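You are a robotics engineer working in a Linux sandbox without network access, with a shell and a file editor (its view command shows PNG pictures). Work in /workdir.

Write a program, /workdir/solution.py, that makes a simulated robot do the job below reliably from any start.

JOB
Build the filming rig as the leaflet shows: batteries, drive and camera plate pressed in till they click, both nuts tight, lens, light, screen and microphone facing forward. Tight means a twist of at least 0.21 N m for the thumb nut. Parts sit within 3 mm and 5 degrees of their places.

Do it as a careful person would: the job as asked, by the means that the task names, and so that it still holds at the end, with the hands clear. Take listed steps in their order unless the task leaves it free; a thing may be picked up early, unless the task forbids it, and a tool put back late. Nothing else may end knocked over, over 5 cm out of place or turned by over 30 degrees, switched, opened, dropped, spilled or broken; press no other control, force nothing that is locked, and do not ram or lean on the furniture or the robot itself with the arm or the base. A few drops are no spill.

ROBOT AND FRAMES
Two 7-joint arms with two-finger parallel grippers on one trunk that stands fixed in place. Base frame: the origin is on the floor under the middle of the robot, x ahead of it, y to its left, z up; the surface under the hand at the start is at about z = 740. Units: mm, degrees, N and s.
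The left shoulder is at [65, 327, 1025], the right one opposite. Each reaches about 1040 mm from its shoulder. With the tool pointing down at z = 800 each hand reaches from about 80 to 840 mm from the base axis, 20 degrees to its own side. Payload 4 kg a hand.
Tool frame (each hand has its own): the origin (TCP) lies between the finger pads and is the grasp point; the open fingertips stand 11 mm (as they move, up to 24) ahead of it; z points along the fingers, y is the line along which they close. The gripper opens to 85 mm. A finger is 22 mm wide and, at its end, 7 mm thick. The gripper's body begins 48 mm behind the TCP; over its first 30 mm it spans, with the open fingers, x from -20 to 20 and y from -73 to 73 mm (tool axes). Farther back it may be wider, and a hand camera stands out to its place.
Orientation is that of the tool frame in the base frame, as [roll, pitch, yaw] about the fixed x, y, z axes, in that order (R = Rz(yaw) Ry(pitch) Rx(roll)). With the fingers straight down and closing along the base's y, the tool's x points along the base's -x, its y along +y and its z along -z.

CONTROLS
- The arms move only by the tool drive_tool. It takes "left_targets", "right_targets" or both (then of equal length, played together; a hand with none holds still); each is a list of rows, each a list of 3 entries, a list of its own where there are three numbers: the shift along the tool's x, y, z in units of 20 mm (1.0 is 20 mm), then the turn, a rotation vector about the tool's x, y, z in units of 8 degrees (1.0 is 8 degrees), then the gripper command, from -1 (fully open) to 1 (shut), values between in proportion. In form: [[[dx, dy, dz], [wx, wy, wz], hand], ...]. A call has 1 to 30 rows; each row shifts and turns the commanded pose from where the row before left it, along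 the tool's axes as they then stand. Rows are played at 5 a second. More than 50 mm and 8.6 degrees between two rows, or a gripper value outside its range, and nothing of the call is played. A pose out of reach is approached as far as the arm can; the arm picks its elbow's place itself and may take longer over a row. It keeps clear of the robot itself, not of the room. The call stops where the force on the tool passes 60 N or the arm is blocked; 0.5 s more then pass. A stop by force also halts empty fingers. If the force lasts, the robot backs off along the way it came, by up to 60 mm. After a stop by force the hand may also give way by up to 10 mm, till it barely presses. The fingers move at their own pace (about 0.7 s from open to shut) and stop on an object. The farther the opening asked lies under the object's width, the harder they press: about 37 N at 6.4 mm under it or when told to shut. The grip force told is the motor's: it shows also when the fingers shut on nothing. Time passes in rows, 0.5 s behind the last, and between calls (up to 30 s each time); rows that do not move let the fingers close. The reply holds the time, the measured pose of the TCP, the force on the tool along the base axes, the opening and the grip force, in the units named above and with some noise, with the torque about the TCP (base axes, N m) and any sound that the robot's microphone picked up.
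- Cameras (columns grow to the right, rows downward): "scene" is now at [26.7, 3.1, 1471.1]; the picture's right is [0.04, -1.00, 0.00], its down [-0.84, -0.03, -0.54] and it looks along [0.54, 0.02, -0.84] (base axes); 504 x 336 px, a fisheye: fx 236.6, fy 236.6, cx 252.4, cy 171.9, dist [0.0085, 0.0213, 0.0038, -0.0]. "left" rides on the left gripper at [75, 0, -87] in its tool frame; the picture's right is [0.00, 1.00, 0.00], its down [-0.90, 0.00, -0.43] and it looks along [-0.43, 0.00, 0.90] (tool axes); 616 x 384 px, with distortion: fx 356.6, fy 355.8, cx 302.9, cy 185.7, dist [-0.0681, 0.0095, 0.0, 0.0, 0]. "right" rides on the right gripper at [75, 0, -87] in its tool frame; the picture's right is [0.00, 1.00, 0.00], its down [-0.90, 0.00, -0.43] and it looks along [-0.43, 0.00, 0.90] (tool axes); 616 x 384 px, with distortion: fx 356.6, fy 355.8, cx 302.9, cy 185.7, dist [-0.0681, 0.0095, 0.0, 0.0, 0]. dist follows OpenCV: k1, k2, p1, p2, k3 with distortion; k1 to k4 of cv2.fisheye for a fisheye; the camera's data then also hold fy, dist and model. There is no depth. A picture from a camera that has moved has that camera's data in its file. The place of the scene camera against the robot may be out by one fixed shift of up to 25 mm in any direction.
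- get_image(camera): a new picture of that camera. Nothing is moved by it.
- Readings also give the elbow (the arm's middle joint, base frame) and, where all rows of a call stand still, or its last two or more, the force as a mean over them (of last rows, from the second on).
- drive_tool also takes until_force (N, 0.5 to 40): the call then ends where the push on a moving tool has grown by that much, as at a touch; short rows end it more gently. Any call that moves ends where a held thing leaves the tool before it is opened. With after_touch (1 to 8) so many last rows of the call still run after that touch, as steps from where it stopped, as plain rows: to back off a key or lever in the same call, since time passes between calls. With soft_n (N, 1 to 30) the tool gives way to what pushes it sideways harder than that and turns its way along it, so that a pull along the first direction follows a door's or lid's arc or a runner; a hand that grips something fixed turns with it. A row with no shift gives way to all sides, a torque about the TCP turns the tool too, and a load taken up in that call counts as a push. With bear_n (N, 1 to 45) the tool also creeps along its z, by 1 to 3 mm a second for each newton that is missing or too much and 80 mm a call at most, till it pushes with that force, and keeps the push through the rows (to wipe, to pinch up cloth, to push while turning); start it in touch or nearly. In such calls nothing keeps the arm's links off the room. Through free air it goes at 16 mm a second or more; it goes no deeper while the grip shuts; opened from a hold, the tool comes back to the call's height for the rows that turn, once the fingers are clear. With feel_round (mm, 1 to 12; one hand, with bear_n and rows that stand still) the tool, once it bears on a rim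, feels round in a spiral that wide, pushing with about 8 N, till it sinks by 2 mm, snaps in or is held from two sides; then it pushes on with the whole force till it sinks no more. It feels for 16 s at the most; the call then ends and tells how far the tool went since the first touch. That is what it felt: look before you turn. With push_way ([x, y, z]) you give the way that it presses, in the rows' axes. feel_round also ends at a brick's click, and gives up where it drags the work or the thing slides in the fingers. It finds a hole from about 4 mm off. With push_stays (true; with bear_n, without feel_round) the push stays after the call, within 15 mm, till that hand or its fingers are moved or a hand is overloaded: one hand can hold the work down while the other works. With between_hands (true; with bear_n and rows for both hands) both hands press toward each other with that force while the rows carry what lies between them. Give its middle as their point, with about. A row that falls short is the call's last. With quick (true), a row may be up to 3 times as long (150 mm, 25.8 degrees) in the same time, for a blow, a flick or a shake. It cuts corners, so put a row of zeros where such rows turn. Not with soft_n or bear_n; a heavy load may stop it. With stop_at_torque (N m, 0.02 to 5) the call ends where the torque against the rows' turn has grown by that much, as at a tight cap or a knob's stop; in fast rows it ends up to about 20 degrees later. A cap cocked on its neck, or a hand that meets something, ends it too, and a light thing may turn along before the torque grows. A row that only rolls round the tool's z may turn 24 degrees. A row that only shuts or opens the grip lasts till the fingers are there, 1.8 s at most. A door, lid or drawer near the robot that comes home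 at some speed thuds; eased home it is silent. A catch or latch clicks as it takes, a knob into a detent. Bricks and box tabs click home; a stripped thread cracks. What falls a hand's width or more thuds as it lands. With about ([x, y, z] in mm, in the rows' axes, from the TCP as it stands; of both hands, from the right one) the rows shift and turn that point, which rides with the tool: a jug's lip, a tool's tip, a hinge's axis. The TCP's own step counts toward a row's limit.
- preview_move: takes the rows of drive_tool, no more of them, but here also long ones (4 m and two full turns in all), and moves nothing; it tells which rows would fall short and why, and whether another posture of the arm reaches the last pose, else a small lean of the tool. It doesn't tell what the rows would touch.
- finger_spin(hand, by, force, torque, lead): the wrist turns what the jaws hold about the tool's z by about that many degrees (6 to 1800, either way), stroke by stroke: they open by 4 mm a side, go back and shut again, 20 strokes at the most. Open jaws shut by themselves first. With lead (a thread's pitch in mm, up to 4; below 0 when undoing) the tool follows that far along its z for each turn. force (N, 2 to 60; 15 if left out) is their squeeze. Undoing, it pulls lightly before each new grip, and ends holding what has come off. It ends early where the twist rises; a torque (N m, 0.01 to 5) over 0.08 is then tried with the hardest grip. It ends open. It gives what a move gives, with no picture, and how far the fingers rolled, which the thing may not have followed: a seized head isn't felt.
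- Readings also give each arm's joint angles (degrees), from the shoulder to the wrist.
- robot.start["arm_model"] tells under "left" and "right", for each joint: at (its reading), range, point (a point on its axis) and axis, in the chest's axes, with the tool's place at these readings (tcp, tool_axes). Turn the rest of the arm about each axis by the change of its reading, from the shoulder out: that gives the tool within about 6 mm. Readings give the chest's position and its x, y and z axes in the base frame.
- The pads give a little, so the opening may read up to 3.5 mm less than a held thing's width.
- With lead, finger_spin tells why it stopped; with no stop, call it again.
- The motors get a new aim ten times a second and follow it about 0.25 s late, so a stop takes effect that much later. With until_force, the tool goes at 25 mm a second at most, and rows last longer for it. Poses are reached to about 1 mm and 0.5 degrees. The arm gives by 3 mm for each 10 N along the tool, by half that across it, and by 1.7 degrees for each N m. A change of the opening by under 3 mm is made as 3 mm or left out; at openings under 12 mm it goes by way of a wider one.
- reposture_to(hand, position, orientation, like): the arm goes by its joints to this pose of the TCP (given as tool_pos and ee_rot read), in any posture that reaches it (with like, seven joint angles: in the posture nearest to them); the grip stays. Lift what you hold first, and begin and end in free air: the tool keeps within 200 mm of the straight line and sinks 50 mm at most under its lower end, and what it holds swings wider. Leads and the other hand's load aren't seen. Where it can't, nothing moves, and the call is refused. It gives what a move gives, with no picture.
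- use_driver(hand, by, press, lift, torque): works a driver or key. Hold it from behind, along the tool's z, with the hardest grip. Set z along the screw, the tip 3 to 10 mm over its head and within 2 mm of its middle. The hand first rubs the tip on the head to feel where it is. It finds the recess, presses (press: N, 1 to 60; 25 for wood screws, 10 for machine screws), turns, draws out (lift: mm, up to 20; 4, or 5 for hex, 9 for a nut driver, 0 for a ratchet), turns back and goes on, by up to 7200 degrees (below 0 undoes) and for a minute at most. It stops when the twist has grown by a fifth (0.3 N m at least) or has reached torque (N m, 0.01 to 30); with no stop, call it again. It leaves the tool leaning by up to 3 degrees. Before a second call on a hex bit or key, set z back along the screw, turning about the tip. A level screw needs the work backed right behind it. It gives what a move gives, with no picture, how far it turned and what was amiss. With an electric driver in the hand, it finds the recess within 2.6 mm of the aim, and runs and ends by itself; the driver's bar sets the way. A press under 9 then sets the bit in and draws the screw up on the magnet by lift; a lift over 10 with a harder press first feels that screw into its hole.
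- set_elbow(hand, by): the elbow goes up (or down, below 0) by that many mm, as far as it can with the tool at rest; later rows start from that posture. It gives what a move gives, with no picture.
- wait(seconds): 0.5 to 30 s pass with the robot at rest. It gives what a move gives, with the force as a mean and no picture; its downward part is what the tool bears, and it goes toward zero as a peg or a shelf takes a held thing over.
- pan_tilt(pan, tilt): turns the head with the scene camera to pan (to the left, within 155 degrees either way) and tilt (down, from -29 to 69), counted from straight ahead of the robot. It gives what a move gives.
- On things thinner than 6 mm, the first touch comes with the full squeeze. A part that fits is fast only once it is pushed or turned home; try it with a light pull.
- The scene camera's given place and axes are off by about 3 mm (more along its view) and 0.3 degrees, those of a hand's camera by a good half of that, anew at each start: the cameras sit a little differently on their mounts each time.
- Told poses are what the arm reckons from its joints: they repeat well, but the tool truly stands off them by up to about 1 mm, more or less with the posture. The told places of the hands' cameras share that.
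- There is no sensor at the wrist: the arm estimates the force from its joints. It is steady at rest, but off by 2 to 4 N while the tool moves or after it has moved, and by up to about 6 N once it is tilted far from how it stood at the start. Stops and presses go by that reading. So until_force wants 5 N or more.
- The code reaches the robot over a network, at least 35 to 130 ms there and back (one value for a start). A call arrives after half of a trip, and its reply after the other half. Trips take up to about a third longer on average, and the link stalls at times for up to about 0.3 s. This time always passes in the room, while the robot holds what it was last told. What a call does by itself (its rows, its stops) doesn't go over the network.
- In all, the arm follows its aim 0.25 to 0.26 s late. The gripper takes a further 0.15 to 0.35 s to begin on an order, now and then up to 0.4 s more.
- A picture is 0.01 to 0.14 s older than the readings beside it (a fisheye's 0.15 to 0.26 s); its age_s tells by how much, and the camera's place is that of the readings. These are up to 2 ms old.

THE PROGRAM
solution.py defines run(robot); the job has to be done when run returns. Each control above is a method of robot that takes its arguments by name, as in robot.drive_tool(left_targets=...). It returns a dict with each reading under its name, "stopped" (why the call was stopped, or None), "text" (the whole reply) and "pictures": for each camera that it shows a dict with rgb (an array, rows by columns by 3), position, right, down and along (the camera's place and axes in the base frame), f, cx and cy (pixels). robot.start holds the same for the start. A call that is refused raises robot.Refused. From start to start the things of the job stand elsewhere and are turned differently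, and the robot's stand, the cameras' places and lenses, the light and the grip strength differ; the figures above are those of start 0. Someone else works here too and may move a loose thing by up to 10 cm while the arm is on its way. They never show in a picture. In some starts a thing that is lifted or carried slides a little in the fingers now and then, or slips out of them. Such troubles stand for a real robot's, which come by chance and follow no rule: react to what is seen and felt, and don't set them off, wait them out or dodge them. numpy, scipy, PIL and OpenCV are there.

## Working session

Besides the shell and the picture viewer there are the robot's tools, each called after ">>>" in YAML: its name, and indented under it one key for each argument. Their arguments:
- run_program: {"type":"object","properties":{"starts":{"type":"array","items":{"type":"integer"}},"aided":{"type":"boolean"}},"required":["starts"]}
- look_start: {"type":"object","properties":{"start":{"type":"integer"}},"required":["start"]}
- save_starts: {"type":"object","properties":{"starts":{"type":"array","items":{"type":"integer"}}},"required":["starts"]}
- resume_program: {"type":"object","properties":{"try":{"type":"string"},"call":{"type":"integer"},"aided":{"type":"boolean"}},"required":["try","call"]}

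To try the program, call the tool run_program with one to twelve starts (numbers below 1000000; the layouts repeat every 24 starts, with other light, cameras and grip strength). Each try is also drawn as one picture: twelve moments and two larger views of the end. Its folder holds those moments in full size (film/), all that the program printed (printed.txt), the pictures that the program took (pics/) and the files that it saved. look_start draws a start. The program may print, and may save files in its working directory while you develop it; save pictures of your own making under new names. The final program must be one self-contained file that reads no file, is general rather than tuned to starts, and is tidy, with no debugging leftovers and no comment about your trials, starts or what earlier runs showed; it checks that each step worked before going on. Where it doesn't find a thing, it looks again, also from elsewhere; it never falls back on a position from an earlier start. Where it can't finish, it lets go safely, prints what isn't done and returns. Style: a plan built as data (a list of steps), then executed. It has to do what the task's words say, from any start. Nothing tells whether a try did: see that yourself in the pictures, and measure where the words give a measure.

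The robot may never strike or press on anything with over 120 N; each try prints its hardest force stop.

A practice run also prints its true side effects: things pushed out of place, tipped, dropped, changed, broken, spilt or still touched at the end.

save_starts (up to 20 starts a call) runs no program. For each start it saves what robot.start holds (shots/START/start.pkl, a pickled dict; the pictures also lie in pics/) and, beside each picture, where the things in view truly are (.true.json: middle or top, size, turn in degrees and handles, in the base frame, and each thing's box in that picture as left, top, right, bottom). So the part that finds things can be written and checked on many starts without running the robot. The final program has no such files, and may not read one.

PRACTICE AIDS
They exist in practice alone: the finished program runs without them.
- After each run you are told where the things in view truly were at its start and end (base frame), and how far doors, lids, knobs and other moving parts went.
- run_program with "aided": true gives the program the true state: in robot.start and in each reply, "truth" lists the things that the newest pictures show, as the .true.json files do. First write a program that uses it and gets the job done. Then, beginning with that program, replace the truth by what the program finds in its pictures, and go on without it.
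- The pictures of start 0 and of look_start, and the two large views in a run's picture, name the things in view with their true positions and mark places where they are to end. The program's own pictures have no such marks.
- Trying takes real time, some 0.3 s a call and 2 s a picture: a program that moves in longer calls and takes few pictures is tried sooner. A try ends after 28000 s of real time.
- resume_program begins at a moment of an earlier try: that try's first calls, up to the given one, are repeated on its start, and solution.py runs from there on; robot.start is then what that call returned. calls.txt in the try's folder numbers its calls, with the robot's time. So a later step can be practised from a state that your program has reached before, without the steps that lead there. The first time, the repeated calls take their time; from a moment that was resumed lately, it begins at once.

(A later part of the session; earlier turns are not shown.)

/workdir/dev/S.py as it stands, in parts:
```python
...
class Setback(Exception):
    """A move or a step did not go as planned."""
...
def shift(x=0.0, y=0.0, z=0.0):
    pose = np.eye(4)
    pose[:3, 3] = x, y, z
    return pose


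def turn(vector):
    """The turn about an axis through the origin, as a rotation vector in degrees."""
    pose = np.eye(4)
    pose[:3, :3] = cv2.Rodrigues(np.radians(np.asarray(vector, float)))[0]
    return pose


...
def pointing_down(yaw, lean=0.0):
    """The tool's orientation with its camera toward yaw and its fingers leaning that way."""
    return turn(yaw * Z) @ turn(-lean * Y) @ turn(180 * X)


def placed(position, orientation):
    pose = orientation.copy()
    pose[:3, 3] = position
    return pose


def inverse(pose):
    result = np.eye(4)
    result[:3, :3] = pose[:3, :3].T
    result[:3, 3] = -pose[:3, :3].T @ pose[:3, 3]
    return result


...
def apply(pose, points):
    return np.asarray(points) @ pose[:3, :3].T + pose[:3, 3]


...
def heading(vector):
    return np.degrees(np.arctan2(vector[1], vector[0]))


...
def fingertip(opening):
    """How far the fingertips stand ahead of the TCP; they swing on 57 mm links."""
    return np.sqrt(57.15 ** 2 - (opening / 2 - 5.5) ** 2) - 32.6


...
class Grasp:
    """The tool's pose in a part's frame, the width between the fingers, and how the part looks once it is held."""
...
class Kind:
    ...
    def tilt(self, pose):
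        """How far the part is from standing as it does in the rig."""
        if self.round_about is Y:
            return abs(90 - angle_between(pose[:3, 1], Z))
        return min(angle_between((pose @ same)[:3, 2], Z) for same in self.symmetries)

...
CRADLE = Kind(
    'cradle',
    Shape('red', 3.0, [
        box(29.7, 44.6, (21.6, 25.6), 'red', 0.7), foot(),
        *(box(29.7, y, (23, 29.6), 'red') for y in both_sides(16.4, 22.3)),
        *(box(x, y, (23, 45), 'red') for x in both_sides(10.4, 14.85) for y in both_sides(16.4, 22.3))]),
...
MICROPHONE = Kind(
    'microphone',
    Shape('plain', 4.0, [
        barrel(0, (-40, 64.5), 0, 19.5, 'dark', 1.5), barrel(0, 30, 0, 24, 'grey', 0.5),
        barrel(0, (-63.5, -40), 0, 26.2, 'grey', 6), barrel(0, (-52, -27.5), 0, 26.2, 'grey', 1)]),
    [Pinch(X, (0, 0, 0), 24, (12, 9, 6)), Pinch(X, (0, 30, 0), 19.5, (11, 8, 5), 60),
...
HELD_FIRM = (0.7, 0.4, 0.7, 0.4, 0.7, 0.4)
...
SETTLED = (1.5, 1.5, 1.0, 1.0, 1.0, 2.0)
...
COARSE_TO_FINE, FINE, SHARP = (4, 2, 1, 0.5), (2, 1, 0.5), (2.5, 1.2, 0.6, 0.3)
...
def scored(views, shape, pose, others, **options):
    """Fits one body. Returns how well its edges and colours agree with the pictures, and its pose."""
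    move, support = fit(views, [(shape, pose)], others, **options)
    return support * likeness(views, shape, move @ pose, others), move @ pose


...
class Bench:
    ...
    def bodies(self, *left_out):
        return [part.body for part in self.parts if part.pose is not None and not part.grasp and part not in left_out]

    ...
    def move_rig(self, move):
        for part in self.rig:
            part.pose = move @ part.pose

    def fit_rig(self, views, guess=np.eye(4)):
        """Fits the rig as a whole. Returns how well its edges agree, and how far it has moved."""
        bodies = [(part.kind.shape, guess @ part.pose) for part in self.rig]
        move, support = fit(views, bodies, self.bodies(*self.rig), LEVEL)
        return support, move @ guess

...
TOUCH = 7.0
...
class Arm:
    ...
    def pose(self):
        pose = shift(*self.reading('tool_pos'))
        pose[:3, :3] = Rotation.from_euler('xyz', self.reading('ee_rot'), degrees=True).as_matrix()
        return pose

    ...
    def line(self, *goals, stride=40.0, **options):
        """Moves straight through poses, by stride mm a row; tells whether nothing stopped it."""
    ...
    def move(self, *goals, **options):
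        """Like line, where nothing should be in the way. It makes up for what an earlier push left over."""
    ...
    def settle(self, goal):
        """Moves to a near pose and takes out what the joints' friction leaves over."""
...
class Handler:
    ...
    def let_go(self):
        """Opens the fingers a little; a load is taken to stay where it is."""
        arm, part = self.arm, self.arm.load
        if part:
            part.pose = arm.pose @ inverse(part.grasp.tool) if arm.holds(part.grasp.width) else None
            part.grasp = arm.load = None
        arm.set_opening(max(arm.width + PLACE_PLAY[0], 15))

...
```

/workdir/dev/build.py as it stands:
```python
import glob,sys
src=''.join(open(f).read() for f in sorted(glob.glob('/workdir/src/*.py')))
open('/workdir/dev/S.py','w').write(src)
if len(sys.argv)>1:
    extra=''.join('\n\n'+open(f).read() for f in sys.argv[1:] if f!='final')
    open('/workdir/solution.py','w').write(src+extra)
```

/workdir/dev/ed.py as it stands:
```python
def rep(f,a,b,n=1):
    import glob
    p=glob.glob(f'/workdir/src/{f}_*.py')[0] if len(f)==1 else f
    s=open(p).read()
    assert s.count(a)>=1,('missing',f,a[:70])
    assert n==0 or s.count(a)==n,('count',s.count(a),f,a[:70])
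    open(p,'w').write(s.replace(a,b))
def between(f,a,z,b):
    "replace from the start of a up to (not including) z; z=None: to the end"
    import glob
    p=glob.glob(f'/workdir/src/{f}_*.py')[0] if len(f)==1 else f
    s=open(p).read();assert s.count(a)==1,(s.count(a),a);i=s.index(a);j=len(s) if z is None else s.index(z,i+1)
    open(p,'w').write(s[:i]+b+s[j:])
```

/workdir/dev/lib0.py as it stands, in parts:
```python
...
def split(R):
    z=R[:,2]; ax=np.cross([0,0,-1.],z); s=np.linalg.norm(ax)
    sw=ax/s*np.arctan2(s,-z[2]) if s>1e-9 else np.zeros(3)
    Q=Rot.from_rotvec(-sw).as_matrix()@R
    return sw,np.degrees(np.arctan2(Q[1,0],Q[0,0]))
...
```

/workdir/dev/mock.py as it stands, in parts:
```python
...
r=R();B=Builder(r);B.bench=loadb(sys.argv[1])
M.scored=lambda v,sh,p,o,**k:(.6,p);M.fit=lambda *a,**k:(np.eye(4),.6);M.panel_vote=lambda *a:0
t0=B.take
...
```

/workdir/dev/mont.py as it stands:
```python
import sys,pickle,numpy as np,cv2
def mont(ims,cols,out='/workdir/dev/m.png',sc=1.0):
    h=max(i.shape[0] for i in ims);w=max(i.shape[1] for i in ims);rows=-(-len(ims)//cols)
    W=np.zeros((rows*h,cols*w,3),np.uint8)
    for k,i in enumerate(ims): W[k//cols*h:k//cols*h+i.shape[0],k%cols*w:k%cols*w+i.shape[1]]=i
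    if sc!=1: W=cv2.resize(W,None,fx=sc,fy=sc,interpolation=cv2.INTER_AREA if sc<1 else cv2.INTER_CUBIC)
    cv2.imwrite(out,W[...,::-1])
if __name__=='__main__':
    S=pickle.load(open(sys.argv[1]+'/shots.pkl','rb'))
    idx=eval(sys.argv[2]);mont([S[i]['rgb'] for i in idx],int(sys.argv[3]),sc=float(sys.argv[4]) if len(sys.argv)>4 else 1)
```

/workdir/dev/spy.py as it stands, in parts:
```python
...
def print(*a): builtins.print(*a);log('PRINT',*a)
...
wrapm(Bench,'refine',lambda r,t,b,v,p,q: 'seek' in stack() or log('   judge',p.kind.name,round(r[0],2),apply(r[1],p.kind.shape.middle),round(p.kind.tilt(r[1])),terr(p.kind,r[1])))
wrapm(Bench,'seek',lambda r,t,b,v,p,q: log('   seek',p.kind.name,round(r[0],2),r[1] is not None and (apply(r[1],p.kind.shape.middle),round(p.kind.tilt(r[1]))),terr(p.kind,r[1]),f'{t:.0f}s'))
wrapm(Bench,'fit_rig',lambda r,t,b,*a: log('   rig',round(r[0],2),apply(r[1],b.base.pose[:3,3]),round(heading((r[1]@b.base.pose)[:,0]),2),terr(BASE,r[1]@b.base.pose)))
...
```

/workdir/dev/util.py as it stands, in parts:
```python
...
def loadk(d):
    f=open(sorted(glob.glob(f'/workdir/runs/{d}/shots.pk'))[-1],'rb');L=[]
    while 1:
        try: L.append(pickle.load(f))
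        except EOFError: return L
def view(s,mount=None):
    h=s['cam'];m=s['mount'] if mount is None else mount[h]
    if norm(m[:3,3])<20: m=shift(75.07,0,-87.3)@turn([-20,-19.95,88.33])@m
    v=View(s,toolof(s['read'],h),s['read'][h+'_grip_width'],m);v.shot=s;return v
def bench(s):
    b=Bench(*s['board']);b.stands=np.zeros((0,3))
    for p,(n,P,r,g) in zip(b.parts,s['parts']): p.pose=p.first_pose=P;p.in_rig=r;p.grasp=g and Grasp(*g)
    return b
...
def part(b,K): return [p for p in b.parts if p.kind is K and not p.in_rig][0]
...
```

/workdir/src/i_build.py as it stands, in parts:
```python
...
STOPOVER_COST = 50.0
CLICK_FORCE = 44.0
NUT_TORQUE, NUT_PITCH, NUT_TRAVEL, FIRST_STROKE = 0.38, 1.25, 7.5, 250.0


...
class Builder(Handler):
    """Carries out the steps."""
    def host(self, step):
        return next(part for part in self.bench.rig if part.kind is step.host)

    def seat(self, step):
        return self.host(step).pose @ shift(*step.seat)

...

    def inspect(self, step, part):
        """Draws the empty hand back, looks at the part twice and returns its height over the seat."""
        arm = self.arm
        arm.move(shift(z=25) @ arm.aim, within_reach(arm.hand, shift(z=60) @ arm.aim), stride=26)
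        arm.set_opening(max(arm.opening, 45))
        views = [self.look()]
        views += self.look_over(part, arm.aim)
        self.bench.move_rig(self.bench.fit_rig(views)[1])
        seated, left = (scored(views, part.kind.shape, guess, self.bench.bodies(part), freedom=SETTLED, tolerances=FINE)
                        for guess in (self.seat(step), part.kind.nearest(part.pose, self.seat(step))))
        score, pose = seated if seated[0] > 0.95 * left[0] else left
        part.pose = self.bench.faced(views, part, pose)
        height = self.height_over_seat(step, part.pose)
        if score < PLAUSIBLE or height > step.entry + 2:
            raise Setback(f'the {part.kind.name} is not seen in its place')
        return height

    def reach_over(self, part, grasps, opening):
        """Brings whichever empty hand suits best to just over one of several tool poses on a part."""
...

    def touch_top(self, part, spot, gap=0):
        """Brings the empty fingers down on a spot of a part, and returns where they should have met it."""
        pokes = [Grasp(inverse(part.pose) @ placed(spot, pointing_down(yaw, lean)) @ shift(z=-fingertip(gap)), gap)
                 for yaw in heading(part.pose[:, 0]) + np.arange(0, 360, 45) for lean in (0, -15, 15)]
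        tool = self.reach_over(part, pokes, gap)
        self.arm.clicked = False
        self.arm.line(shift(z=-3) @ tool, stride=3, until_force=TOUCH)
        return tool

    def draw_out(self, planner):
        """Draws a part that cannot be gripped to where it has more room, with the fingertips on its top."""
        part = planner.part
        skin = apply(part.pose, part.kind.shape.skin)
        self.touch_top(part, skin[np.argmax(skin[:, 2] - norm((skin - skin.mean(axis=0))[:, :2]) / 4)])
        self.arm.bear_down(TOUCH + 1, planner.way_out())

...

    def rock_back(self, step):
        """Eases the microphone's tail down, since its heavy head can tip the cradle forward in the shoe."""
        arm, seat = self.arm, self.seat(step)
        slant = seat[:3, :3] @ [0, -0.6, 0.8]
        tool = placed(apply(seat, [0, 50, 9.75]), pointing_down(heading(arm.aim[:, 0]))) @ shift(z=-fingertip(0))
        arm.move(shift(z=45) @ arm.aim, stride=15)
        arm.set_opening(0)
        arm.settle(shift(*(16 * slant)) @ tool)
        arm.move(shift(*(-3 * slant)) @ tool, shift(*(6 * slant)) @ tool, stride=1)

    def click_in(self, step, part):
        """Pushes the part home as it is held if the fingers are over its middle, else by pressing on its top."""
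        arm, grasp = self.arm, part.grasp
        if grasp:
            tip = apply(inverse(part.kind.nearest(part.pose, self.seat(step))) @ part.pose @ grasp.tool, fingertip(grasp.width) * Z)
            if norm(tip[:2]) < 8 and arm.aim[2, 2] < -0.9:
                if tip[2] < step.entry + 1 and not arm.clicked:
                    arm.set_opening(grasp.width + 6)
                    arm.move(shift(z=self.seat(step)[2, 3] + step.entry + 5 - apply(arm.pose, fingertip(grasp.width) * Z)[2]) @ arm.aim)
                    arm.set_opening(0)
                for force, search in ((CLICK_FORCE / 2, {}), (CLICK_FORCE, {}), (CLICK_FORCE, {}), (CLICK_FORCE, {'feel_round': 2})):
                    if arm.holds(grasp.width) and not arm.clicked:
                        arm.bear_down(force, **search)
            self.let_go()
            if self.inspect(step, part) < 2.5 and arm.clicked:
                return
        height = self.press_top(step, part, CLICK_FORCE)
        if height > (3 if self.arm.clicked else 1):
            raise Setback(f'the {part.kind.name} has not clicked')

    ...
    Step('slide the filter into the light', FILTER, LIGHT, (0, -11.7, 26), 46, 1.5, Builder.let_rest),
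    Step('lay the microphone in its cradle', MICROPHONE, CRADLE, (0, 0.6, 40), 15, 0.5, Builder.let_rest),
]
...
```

```bash
cd /workdir; cat src/a_geometry.py; sed -n '/^def scored/,/^def /p;/^SETTLED\|^HELD\|^FINE\|^LEVEL\|^FREE\|^STANDING\|^UPRIGHT/p' src/d_sight.py; grep -h MIC runs/017_start93/log.txt | cut -c1-220 | sed 's/array//g' | head -8
```

```text
"""Builds the filming rig of the leaflet with two arms and their hand cameras.

Every part is modelled as a few boxes and cylinders. The models are fitted to the
pictures to find the parts, to plan grasps that touch nothing else, and to check each
step. Poses are 4 x 4 matrices; units are mm, degrees, N and N m.
"""
import copy
import itertools
import random
import re
from dataclasses import dataclass, replace
from functools import cached_property, lru_cache
from typing import Callable

import cv2
import numpy as np
from scipy import ndimage
from scipy.spatial import ConvexHull
from scipy.spatial.transform import Rotation


class Setback(Exception):
    """A move or a step did not go as planned."""


# ---------------------------------------------------------------------------- geometry

X, Y, Z = np.eye(3)


def shift(x=0.0, y=0.0, z=0.0):
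    pose = np.eye(4)
    pose[:3, 3] = x, y, z
    return pose


def turn(vector):
    """The turn about an axis through the origin, as a rotation vector in degrees."""
    pose = np.eye(4)
    pose[:3, :3] = cv2.Rodrigues(np.radians(np.asarray(vector, float)))[0]
    return pose


def turn_of(pose):
    return Rotation.from_matrix(pose[:3, :3]).as_rotvec(degrees=True)


def pointing_down(yaw, lean=0.0):
    """The tool's orientation with its camera toward yaw and its fingers leaning that way."""
    return turn(yaw * Z) @ turn(-lean * Y) @ turn(180 * X)


def placed(position, orientation):
    pose = orientation.copy()
    pose[:3, 3] = position
    return pose


def inverse(pose):
    result = np.eye(4)
    result[:3, :3] = pose[:3, :3].T
    result[:3, 3] = -pose[:3, :3].T @ pose[:3, 3]
    return result


def close_to(a, b, distance, angle):
    return norm(a[:3, 3] - b[:3, 3]) < distance and norm(turn_of(inverse(a) @ b)) < angle


def apply(pose, points):
    return np.asarray(points) @ pose[:3, :3].T + pose[:3, 3]


def norm(vectors):
    return np.sqrt(np.sum(np.square(vectors), axis=-1))


def unit(vectors):
    return vectors / np.maximum(norm(vectors), 1e-9)[..., None]


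def angle_between(a, b):
    return np.degrees(np.arctan2(norm(np.cross(a, b)), np.dot(a, b)))


def swing(a, b):
    """The rotation vector of the shortest turn that takes direction a to b."""
    return unit(np.cross(a, b)) * angle_between(a, b)


def heading(vector):
    return np.degrees(np.arctan2(vector[1], vector[0]))


def wrap(angle):
    return (angle + 180.0) % 360.0 - 180.0


def spaced(half, step, least=1):
    """Evenly spread offsets within plus and minus half."""
    count = max(least, round(2 * half / step))
    return (np.arange(count) + 0.5) * 2 * half / count - half
FREE = (30, 30, 30, 30, 30, 30)
UPRIGHT = (30, 30, 30, 0.001, 0.001, 30)
STANDING = (30, 30, 0.3, 0.001, 0.001, 30)
LEVEL = (30, 30, 0.001, 0.001, 0.001, 30)
HELD_FIRM = (0.7, 0.4, 0.7, 0.4, 0.7, 0.4)
HELD_SLIDING = (30, 0.4, 30, 0.4, 30, 0.4)
SETTLED = (1.5, 1.5, 1.0, 1.0, 1.0, 2.0)
def scored(views, shape, pose, others, **options):
    """Fits one body. Returns how well its edges and colours agree with the pictures, and its pose."""
    move, support = fit(views, [(shape, pose)], others, **options)
    return support * likeness(views, shape, move @ pose, others), move @ pose


def highest(results):
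137 268s MIC 0 a -3.3 held (3, 1, ([ 0.3,  0.8, -6. ])) free (6, 6, ([ 1.3, -3.6, -4. ])) rocked (2, 2, ([ 1.1, -0.4, -4. ])) up 2
178 312s MIC 1.5 a -3.1 held (4, 3, ([-0.1,  2. , -5.1])) free (6, 6, ([ 1.6, -3.5, -4.1])) rocked (5, 5, ([ 1.8, -2.6, -4.1])) up 5
219 359s MIC -1.5 a -4.0 held (4, 2, ([ 0.3,  1.7, -7. ])) free (6, 6, ([ 2.1, -3.9, -4. ])) rocked (2, 2, ([ 2.8, -1. , -4. ])) up 2
252 391s MIC 0 b 1.2 held (2, 2, ([-0.1,  0.8, -1.1])) free (0, 0, ([ 0.8,  0.5, -4.1])) rocked None up 0
292 436s MIC 1.5 b 2.8 held (4, 2, ([0.3, 2.2, 1. ])) free (5, 5, ([ 2. , -3.4, -4. ])) rocked (0, 0, ([ 1.7, -0.3, -4. ])) up 0
334 476s MIC -1.5 b 1.8 held (3, 1, ([-0.6,  1.7,  0.1])) free (0, 0, ([ 1.5,  2.2, -4. ])) rocked None up 0
375 523s MIC 0 c -1.6 held (5, 0, ([-0.4,  3. , -3. ])) free (6, 6, ([ 1.1, -3.5, -4.1])) rocked (1, 1, ([ 1.8, -0.6, -4.1])) up 1
407 555s MIC 1.5 c -0.1 held (2, 3, ([-0. ,  1.8, -2. ])) free (0, 0, ([ 1.2,  2.6, -4. ])) rocked None up 0
```

```bash
cd /workdir/dev; sed -n '/^def loadk/,$p' util.py | head -60; sed -n '/^def fit/,/^def [a-z]*(/p' ../src/d_sight.py | head -50
```

```text
def loadk(d):
    f=open(sorted(glob.glob(f'/workdir/runs/{d}/shots.pk'))[-1],'rb');L=[]
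    while 1:
        try: L.append(pickle.load(f))
        except EOFError: return L
def view(s,mount=None):
    h=s['cam'];m=s['mount'] if mount is None else mount[h]
    if norm(m[:3,3])<20: m=shift(75.07,0,-87.3)@turn([-20,-19.95,88.33])@m
    v=View(s,toolof(s['read'],h),s['read'][h+'_grip_width'],m);v.shot=s;return v
def bench(s):
    b=Bench(*s['board']);b.stands=np.zeros((0,3))
    for p,(n,P,r,g) in zip(b.parts,s['parts']): p.pose=p.first_pose=P;p.in_rig=r;p.grasp=g and Grasp(*g)
    return b
def resurvey(S):
    V=[view(s) for s in S if 'survey' in s['where']][:20];b=Bench();b.find_board(V);b.find_rig(V)
    for h in SIDES: calibrate([v for v in V if v.shot['cam']==h],*b.base.body)
    b.move_rig(b.fit_rig(best_views(V,b.base.pose[:3,3],6))[1]);b.take_stock(V);return b,V
def lean(T): return None if T is None else round(angle_between(T[:3,2],-Z))
def dry(b):
    B=Builder.__new__(Builder);B.bench=b;got=[];B.take=got.append
    for st in PLAN:
        for k in range(4):
            t0=time.time()
            try: so=B.fetch(st,STOPOVER_COST*(1+3*k))
            except Setback as e: print('FAIL',e);return
            t=got[-1];r=Planner(b,t.part).reach(t.hand,so or B.target(st),t.grasp);P=r.tool@inverse(t.grasp.tool)
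            if so or t.cost>75 or t.grasp.cost>20: print('  ',st.kind.name,t.hand[0],'cost',round(t.cost),'w',t.grasp.width,'g',t.grasp.cost,'pick',lean(t.pick.tool),round(t.pick.cost),'place',lean(r.tool),round(r.cost),('STOP',P[:3,3].round(),round(st.kind.tilt(P))) if so else round(B.height_over_seat(st,P)),f'{time.time()-t0:.0f}s')
            t.part.pose=P
            if not so: t.part.pose=B.seat(st);t.part.in_rig=True;break
def loadb(k):
    P,bo,h,st=pickle.load(open(f'/tmp/b{k}.pkl','rb'));b=Bench(bo,h);b.stands=st
    for p,q in zip(b.parts,P): p.pose=p.first_pose=q
    return b
def at(S,n): return min(S,key=lambda s:abs(s['n']-n))
def held(s):
    b=bench(s);p=[p for p in b.parts if p.grasp][0];return b,p
def part(b,K): return [p for p in b.parts if p.kind is K and not p.in_rig][0]
def good(s,tol=3.5):
    "bench of a shot, and the parts whose believed pose agrees with the truth"
    b=bench(s);G=[];tool=toolof(s['read'],s['cam'])
    for p in b.parts:
        if p.pose is None: continue
        if p.grasp: p.pose=tool@inverse(p.grasp.tool)
        m=apply(p.pose,p.kind.shape.middle)
        if any(KN.get(t['name']) is p.kind and norm(m-t['centre'])<tol for t in s['truth'] or []): G.append(p)
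    return b,G
def fit(views, bodies, others=(), freedom=FREE, tolerances=COARSE_TO_FINE, axes=None):
    """Moves bodies as one till their edges lie on the pictures' edges.

    Returns that move and the share of their outline that the pictures bear out.
    """
    if axes is None:
        axes = shift(*apply(bodies[0][1], bodies[0][0].middle))
    pivot, to_world = axes[:3, 3], np.kron(np.eye(2), axes[:3, :3])
    stiffness = to_world @ np.diag(1 / np.square(np.array(freedom, float))) @ to_world.T
    whole, strayed, support = np.eye(4), np.zeros(6), 0.0
    for tolerance in tolerances:
        tracings = trace(views, [(shape, whole @ pose) for shape, pose in bodies], others, 2.5 * tolerance)
        if not tracings:
            return whole, 0.0
        weight = np.concatenate([t.weight for t in tracings])
        rows = np.vstack([leverage(t.slope, t.world - pivot) for t in tracings])
        move = np.eye(4)
        for _ in range(4):
            gaps, trust = np.hstack([t.match(move, tolerance) for t in tracings])
            weighted = rows.T * (weight * trust / (1 + tolerance) ** 2)
            step = np.linalg.solve(weighted @ rows + stiffness + 0.02 * np.eye(6),
                                   weighted @ gaps - stiffness @ strayed)
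            move, strayed = nudge(step, pivot) @ move, strayed + step
        whole, support = move @ whole, weight @ trust / weight.sum()
    return whole, support


def calibrate(views, shape, pose):
```

```bash
cd /workdir/dev; export OMP_NUM_THREADS=1; cat > t.py <<'E'
from util import *
for d in sorted(glob.glob('/workdir/runs/016_*/')):
    S=loadk(d.split('/')[-2]);S=[s for s in S if 'microphone' in s['tag']]
    for i,s in enumerate(S):
        if s['where'].endswith('inspect'):
            G=[s]+[q for q in S[i+1:i+3] if 'inspect>look_over' in q['where']] if 0 else None
        if s['where'].endswith('inspect>look'):
            G=[s]+[q for q in S[i+1:i+2] if 'inspect' in q['where']]
            V=[view(q) for q in G];b=bench(s);b.move_rig(b.fit_rig(V)[1])
            cr=[p for p in b.parts if p.kind is CRADLE][0];m=[p for p in b.parts if p.kind is MICROPHONE][0]
            T={t['name']:t['tilt'] for q in G for t in q['truth']}
            o=[]
            for a in (0,6):
                c=cr.pose@turn(a*X);g=c@shift(0,0,40)
                r1=scored(V,m.kind.shape,g,b.bodies(m),freedom=SETTLED,tolerances=FINE)
                r2=scored(V,m.kind.shape,g,b.bodies(m),freedom=(3,3,3,6,1,3),tolerances=FINE)
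                r3=scored(V,cr.kind.shape,c,b.bodies(m,cr)+[(m.kind.shape,r1[1])],freedom=HELD_FIRM,tolerances=FINE)
                o+=[f'{r1[0]:.2f}/{m.kind.tilt(r1[1]):.1f} {r2[0]:.2f}/{m.kind.tilt(r2[1]):.1f} cr {r3[0]:.2f}/{CRADLE.tilt(r3[1]):.1f} |']
            print(d[-4:],T.get('microphone'),T.get('microphone cradle'),*o)
E
python3 t.py
```

```text
(no output)
```

```bash
cd /workdir/dev; export OMP_NUM_THREADS=1; grep ' shot ' ../runs/016_start94/log.txt | tail -4; sed -i "s/s\['where'\].endswith('inspect>look')/s['where'].endswith('inspect>look>look')/" t.py; python3 t.py
```

```text
662 1490s    shot 140 insert>check_approach>look>look
665 1493s    shot 141 insert>check_approach>look>look
675 1504s    shot 142 let_rest>inspect>look>look
678 1507s    shot 143 let_rest>inspect>look_over>look>look
t72/ 6 6 0.32/0.0 0.32/0.5 cr 0.21/0.3 | 0.36/4.9 0.33/5.1 cr 0.41/6.0 |
t72/ 1 0 0.59/0.2 0.59/0.1 cr 0.51/0.2 | 0.52/2.3 0.52/2.4 cr 0.37/5.6 |
t73/ 7 7 0.46/1.2 0.46/1.1 cr 0.39/0.6 | 0.52/5.7 0.53/5.8 cr 0.46/5.9 |
t73/ 19 0 0.55/0.7 0.55/0.6 cr 0.50/0.1 | 0.42/3.4 0.49/3.3 cr 0.29/5.5 |
t75/ 0 0 0.56/0.4 0.56/0.3 cr 0.43/0.0 | 0.49/3.6 0.49/3.6 cr 0.27/5.7 |
t79/ 5 5 0.49/1.8 0.49/2.0 cr 0.47/0.5 | 0.55/5.7 0.55/5.3 cr 0.46/5.7 |
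t79/ 0 0 0.56/0.4 0.56/0.4 cr 0.48/0.2 | 0.48/2.7 0.47/3.9 cr 0.38/5.4 |
t82/ 0 0 0.52/0.0 0.52/0.2 cr 0.44/0.1 | 0.35/3.8 0.45/3.0 cr 0.26/5.7 |
t85/ 5 5 0.53/2.6 0.53/2.6 cr 0.50/0.3 | 0.54/4.9 0.54/5.0 cr 0.46/5.6 |
t85/ 0 0 0.58/0.2 0.58/0.3 cr 0.49/0.1 | 0.43/3.4 0.53/2.1 cr 0.30/5.6 |
t90/ 0 0 0.52/0.0 0.52/0.2 cr 0.45/0.2 | 0.36/3.5 0.43/2.8 cr 0.23/5.6 |
t92/ 4 4 0.46/2.1 0.46/2.3 cr 0.47/0.3 | 0.48/4.5 0.47/4.9 cr 0.48/5.6 |
t93/ 0 0 0.51/0.2 0.51/0.3 cr 0.44/0.1 | 0.37/3.3 0.53/0.6 cr 0.26/5.7 |
t94/ 6 6 0.42/1.2 0.44/1.0 cr 0.41/0.5 | 0.47/5.1 0.46/5.3 cr 0.48/5.8 |
t95/ 0 0 0.60/0.1 0.60/0.2 cr 0.49/0.2 | 0.44/2.9 0.53/3.2 cr 0.29/5.6 |
```

```bash
cd /workdir/dev; export OMP_NUM_THREADS=1; cat > t.py <<'E'
from ed import *
between('i','    def rock_back(self, step):','    def click_in(self','''    def lay_in(self, step, part):
        """Lets the microphone rest and eases its tail down, since its heavy head can tip the cradle in the shoe."""
        depth = 3 if part.grasp else 5
        if part.grasp:
            self.let_go()
        part.pose = self.seat(step)
        slant = part.pose[:3, :3] @ [0, -0.6, 0.8]
        tool = self.poise(part, apply(part.pose, MICROPHONE_TAIL))
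        self.arm.settle(shift(*(16 * slant)) @ tool)
        self.arm.line(shift(*(-depth * slant)) @ tool, stride=1, until_force=TOUCH)
        self.arm.move(shift(*(6 * slant)) @ tool, stride=1)
        part.pose = self.host(step).pose @ turn(SHOE_PLAY * X) @ shift(*step.seat)
        if self.inspect(step, part, doubt=1.05) > 2.5 or part.kind.tilt(part.pose) > 4:
            raise Setback('the microphone does not lie level')

''')
rep('i','''    def inspect(self, step, part):
        """Draws the empty hand back, looks at the part twice and returns its height over the seat."""''','''    def inspect(self, step, part, doubt=0.95):
        """Draws the empty hand back, looks at the part twice and returns its height over the seat.

        The part counts as seated if it fits there doubt times as well as at its present pose.
        """''')
rep('i','seated[0] > 0.95 * left[0]','seated[0] > doubt * left[0]')
between('i','    def touch_top(self','    def draw_out(self','''    def poise(self, part, spot, gap=0):
        """Brings the empty fingers over a spot of a part, and returns the tool pose at which they would meet it."""
        tips = (placed(spot, pointing_down(heading(part.pose[:, 0]) + yaw, lean))
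                for yaw in range(0, 360, 45) for lean in (0, -15, 15))
        pokes = [Grasp(inverse(part.pose) @ tip @ shift(z=-fingertip(gap)), gap) for tip in tips]
        return self.reach_over(part, pokes, gap)

    def touch_top(self, part, spot, gap=0):
        """Like poise, and then brings the fingers down till they touch."""
        tool = self.poise(part, spot, gap)
        self.arm.clicked = False
        self.arm.line(shift(z=-3) @ tool, stride=3, until_force=TOUCH)
        return tool

''')
rep('i','CLICK_FORCE = 44.0\n','CLICK_FORCE = 44.0\nSHOE_PLAY, MICROPHONE_TAIL = 6.0, (0, 50, 9.75)\n')
rep('i','(0, 0.6, 40), 15, 0.5, Builder.let_rest','(0, 0, 40), 15, 0.5, Builder.lay_in')
E
python3 t.py; cat ed.py; sed -i "s/wrapm(Bench,'seek',lambda r,t,b,v,p,q:/wrapm(Bench,'seek',lambda r,t,b,v,p,**k:/" spy.py; python3 build.py spy.py; grep -n "def click_in\|def draw_out\|def lay_in\|def poise" ../src/i_build.py; ls /tmp/b50.pkl; time python3 mock.py 50
```

```text
def rep(f,a,b,n=1):
    import glob
    p=glob.glob(f'/workdir/src/{f}_*.py')[0] if len(f)==1 else f
    s=open(p).read()
    assert s.count(a)>=1,('missing',f,a[:70])
    assert n==0 or s.count(a)==n,('count',s.count(a),f,a[:70])
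    open(p,'w').write(s.replace(a,b))
def between(f,a,z,b):
    "replace from the start of a up to (not including) z; z=None: to the end"
    import glob
    p=glob.glob(f'/workdir/src/{f}_*.py')[0] if len(f)==1 else f
    s=open(p).read();assert s.count(a)==1,(s.count(a),a);i=s.index(a);j=len(s) if z is None else s.index(z,i+1)
    open(p,'w').write(s[:i]+b+s[j:])
200:    def poise(self, part, spot, gap=0):
214:    def draw_out(self, planner):
238:    def lay_in(self, step, part):
253:    def click_in(self, step, part):
/tmp/b50.pkl
Still running in the background as job /tmp/bash_jobs.1000/db383d348f0e (pid 8426).
```

```bash
kill -- -$(cat /tmp/bash_jobs.1000/db383d348f0e/pid); cat /tmp/bash_jobs.1000/db383d348f0e/stdout | tail -5; cd /workdir/dev; export OMP_NUM_THREADS=1; sed -i 's/M.scored=lambda v,sh,p,o,\*\*k:(.6,p)/M.scored=lambda v,sh,p,o,**k:(.6-abs(p[2,1])*(sh is MICROPHONE.shape),p)/' mock.py; time timeout 100 python3 -u mock.py 50
```

```text
200:    def poise(self, part, spot, gap=0):
214:    def draw_out(self, planner):
238:    def lay_in(self, step, part):
253:    def click_in(self, step, part):
/tmp/b50.pkl
ok
real	0m11.375s
user	0m10.757s
sys	0m0.392s
```

```bash
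cd /workdir; awk 'length>120{print FILENAME":"FNR": "length}' src/*.py; cd dev; python3 build.py spy.py; tail -3 ../solution.py; du -sh ../runs; df -h /workdir | tail -1
```

```text
src/b_shapes.py:109: 125
src/b_shapes.py:174: 121
src/c_parts.py:121: 124
src/d_sight.py:90: 124
src/d_sight.py:91: 123
src/d_sight.py:129: 121
src/e_find.py:41: 124
src/e_find.py:149: 124
src/g_plan.py:130: 126
src/g_plan.py:154: 121
src/h_handle.py:175: 122
src/i_build.py:257: 132
src/i_build.py:261: 136
src/i_build.py:263: 133
src/i_build.py:277: 122
    except Exception as e: log(traceback.format_exc());builtins.print('CRASH',repr(e)[:100])
    d=robot.get_image(camera='scene');pickle.dump(d.get('truth'),open('end.pkl','wb'))
    log('END',round(time.time()-t),'cpu',round(time.process_time()))
9.7G	../runs
/dev/vda        252G   12G   71G  14% /
```

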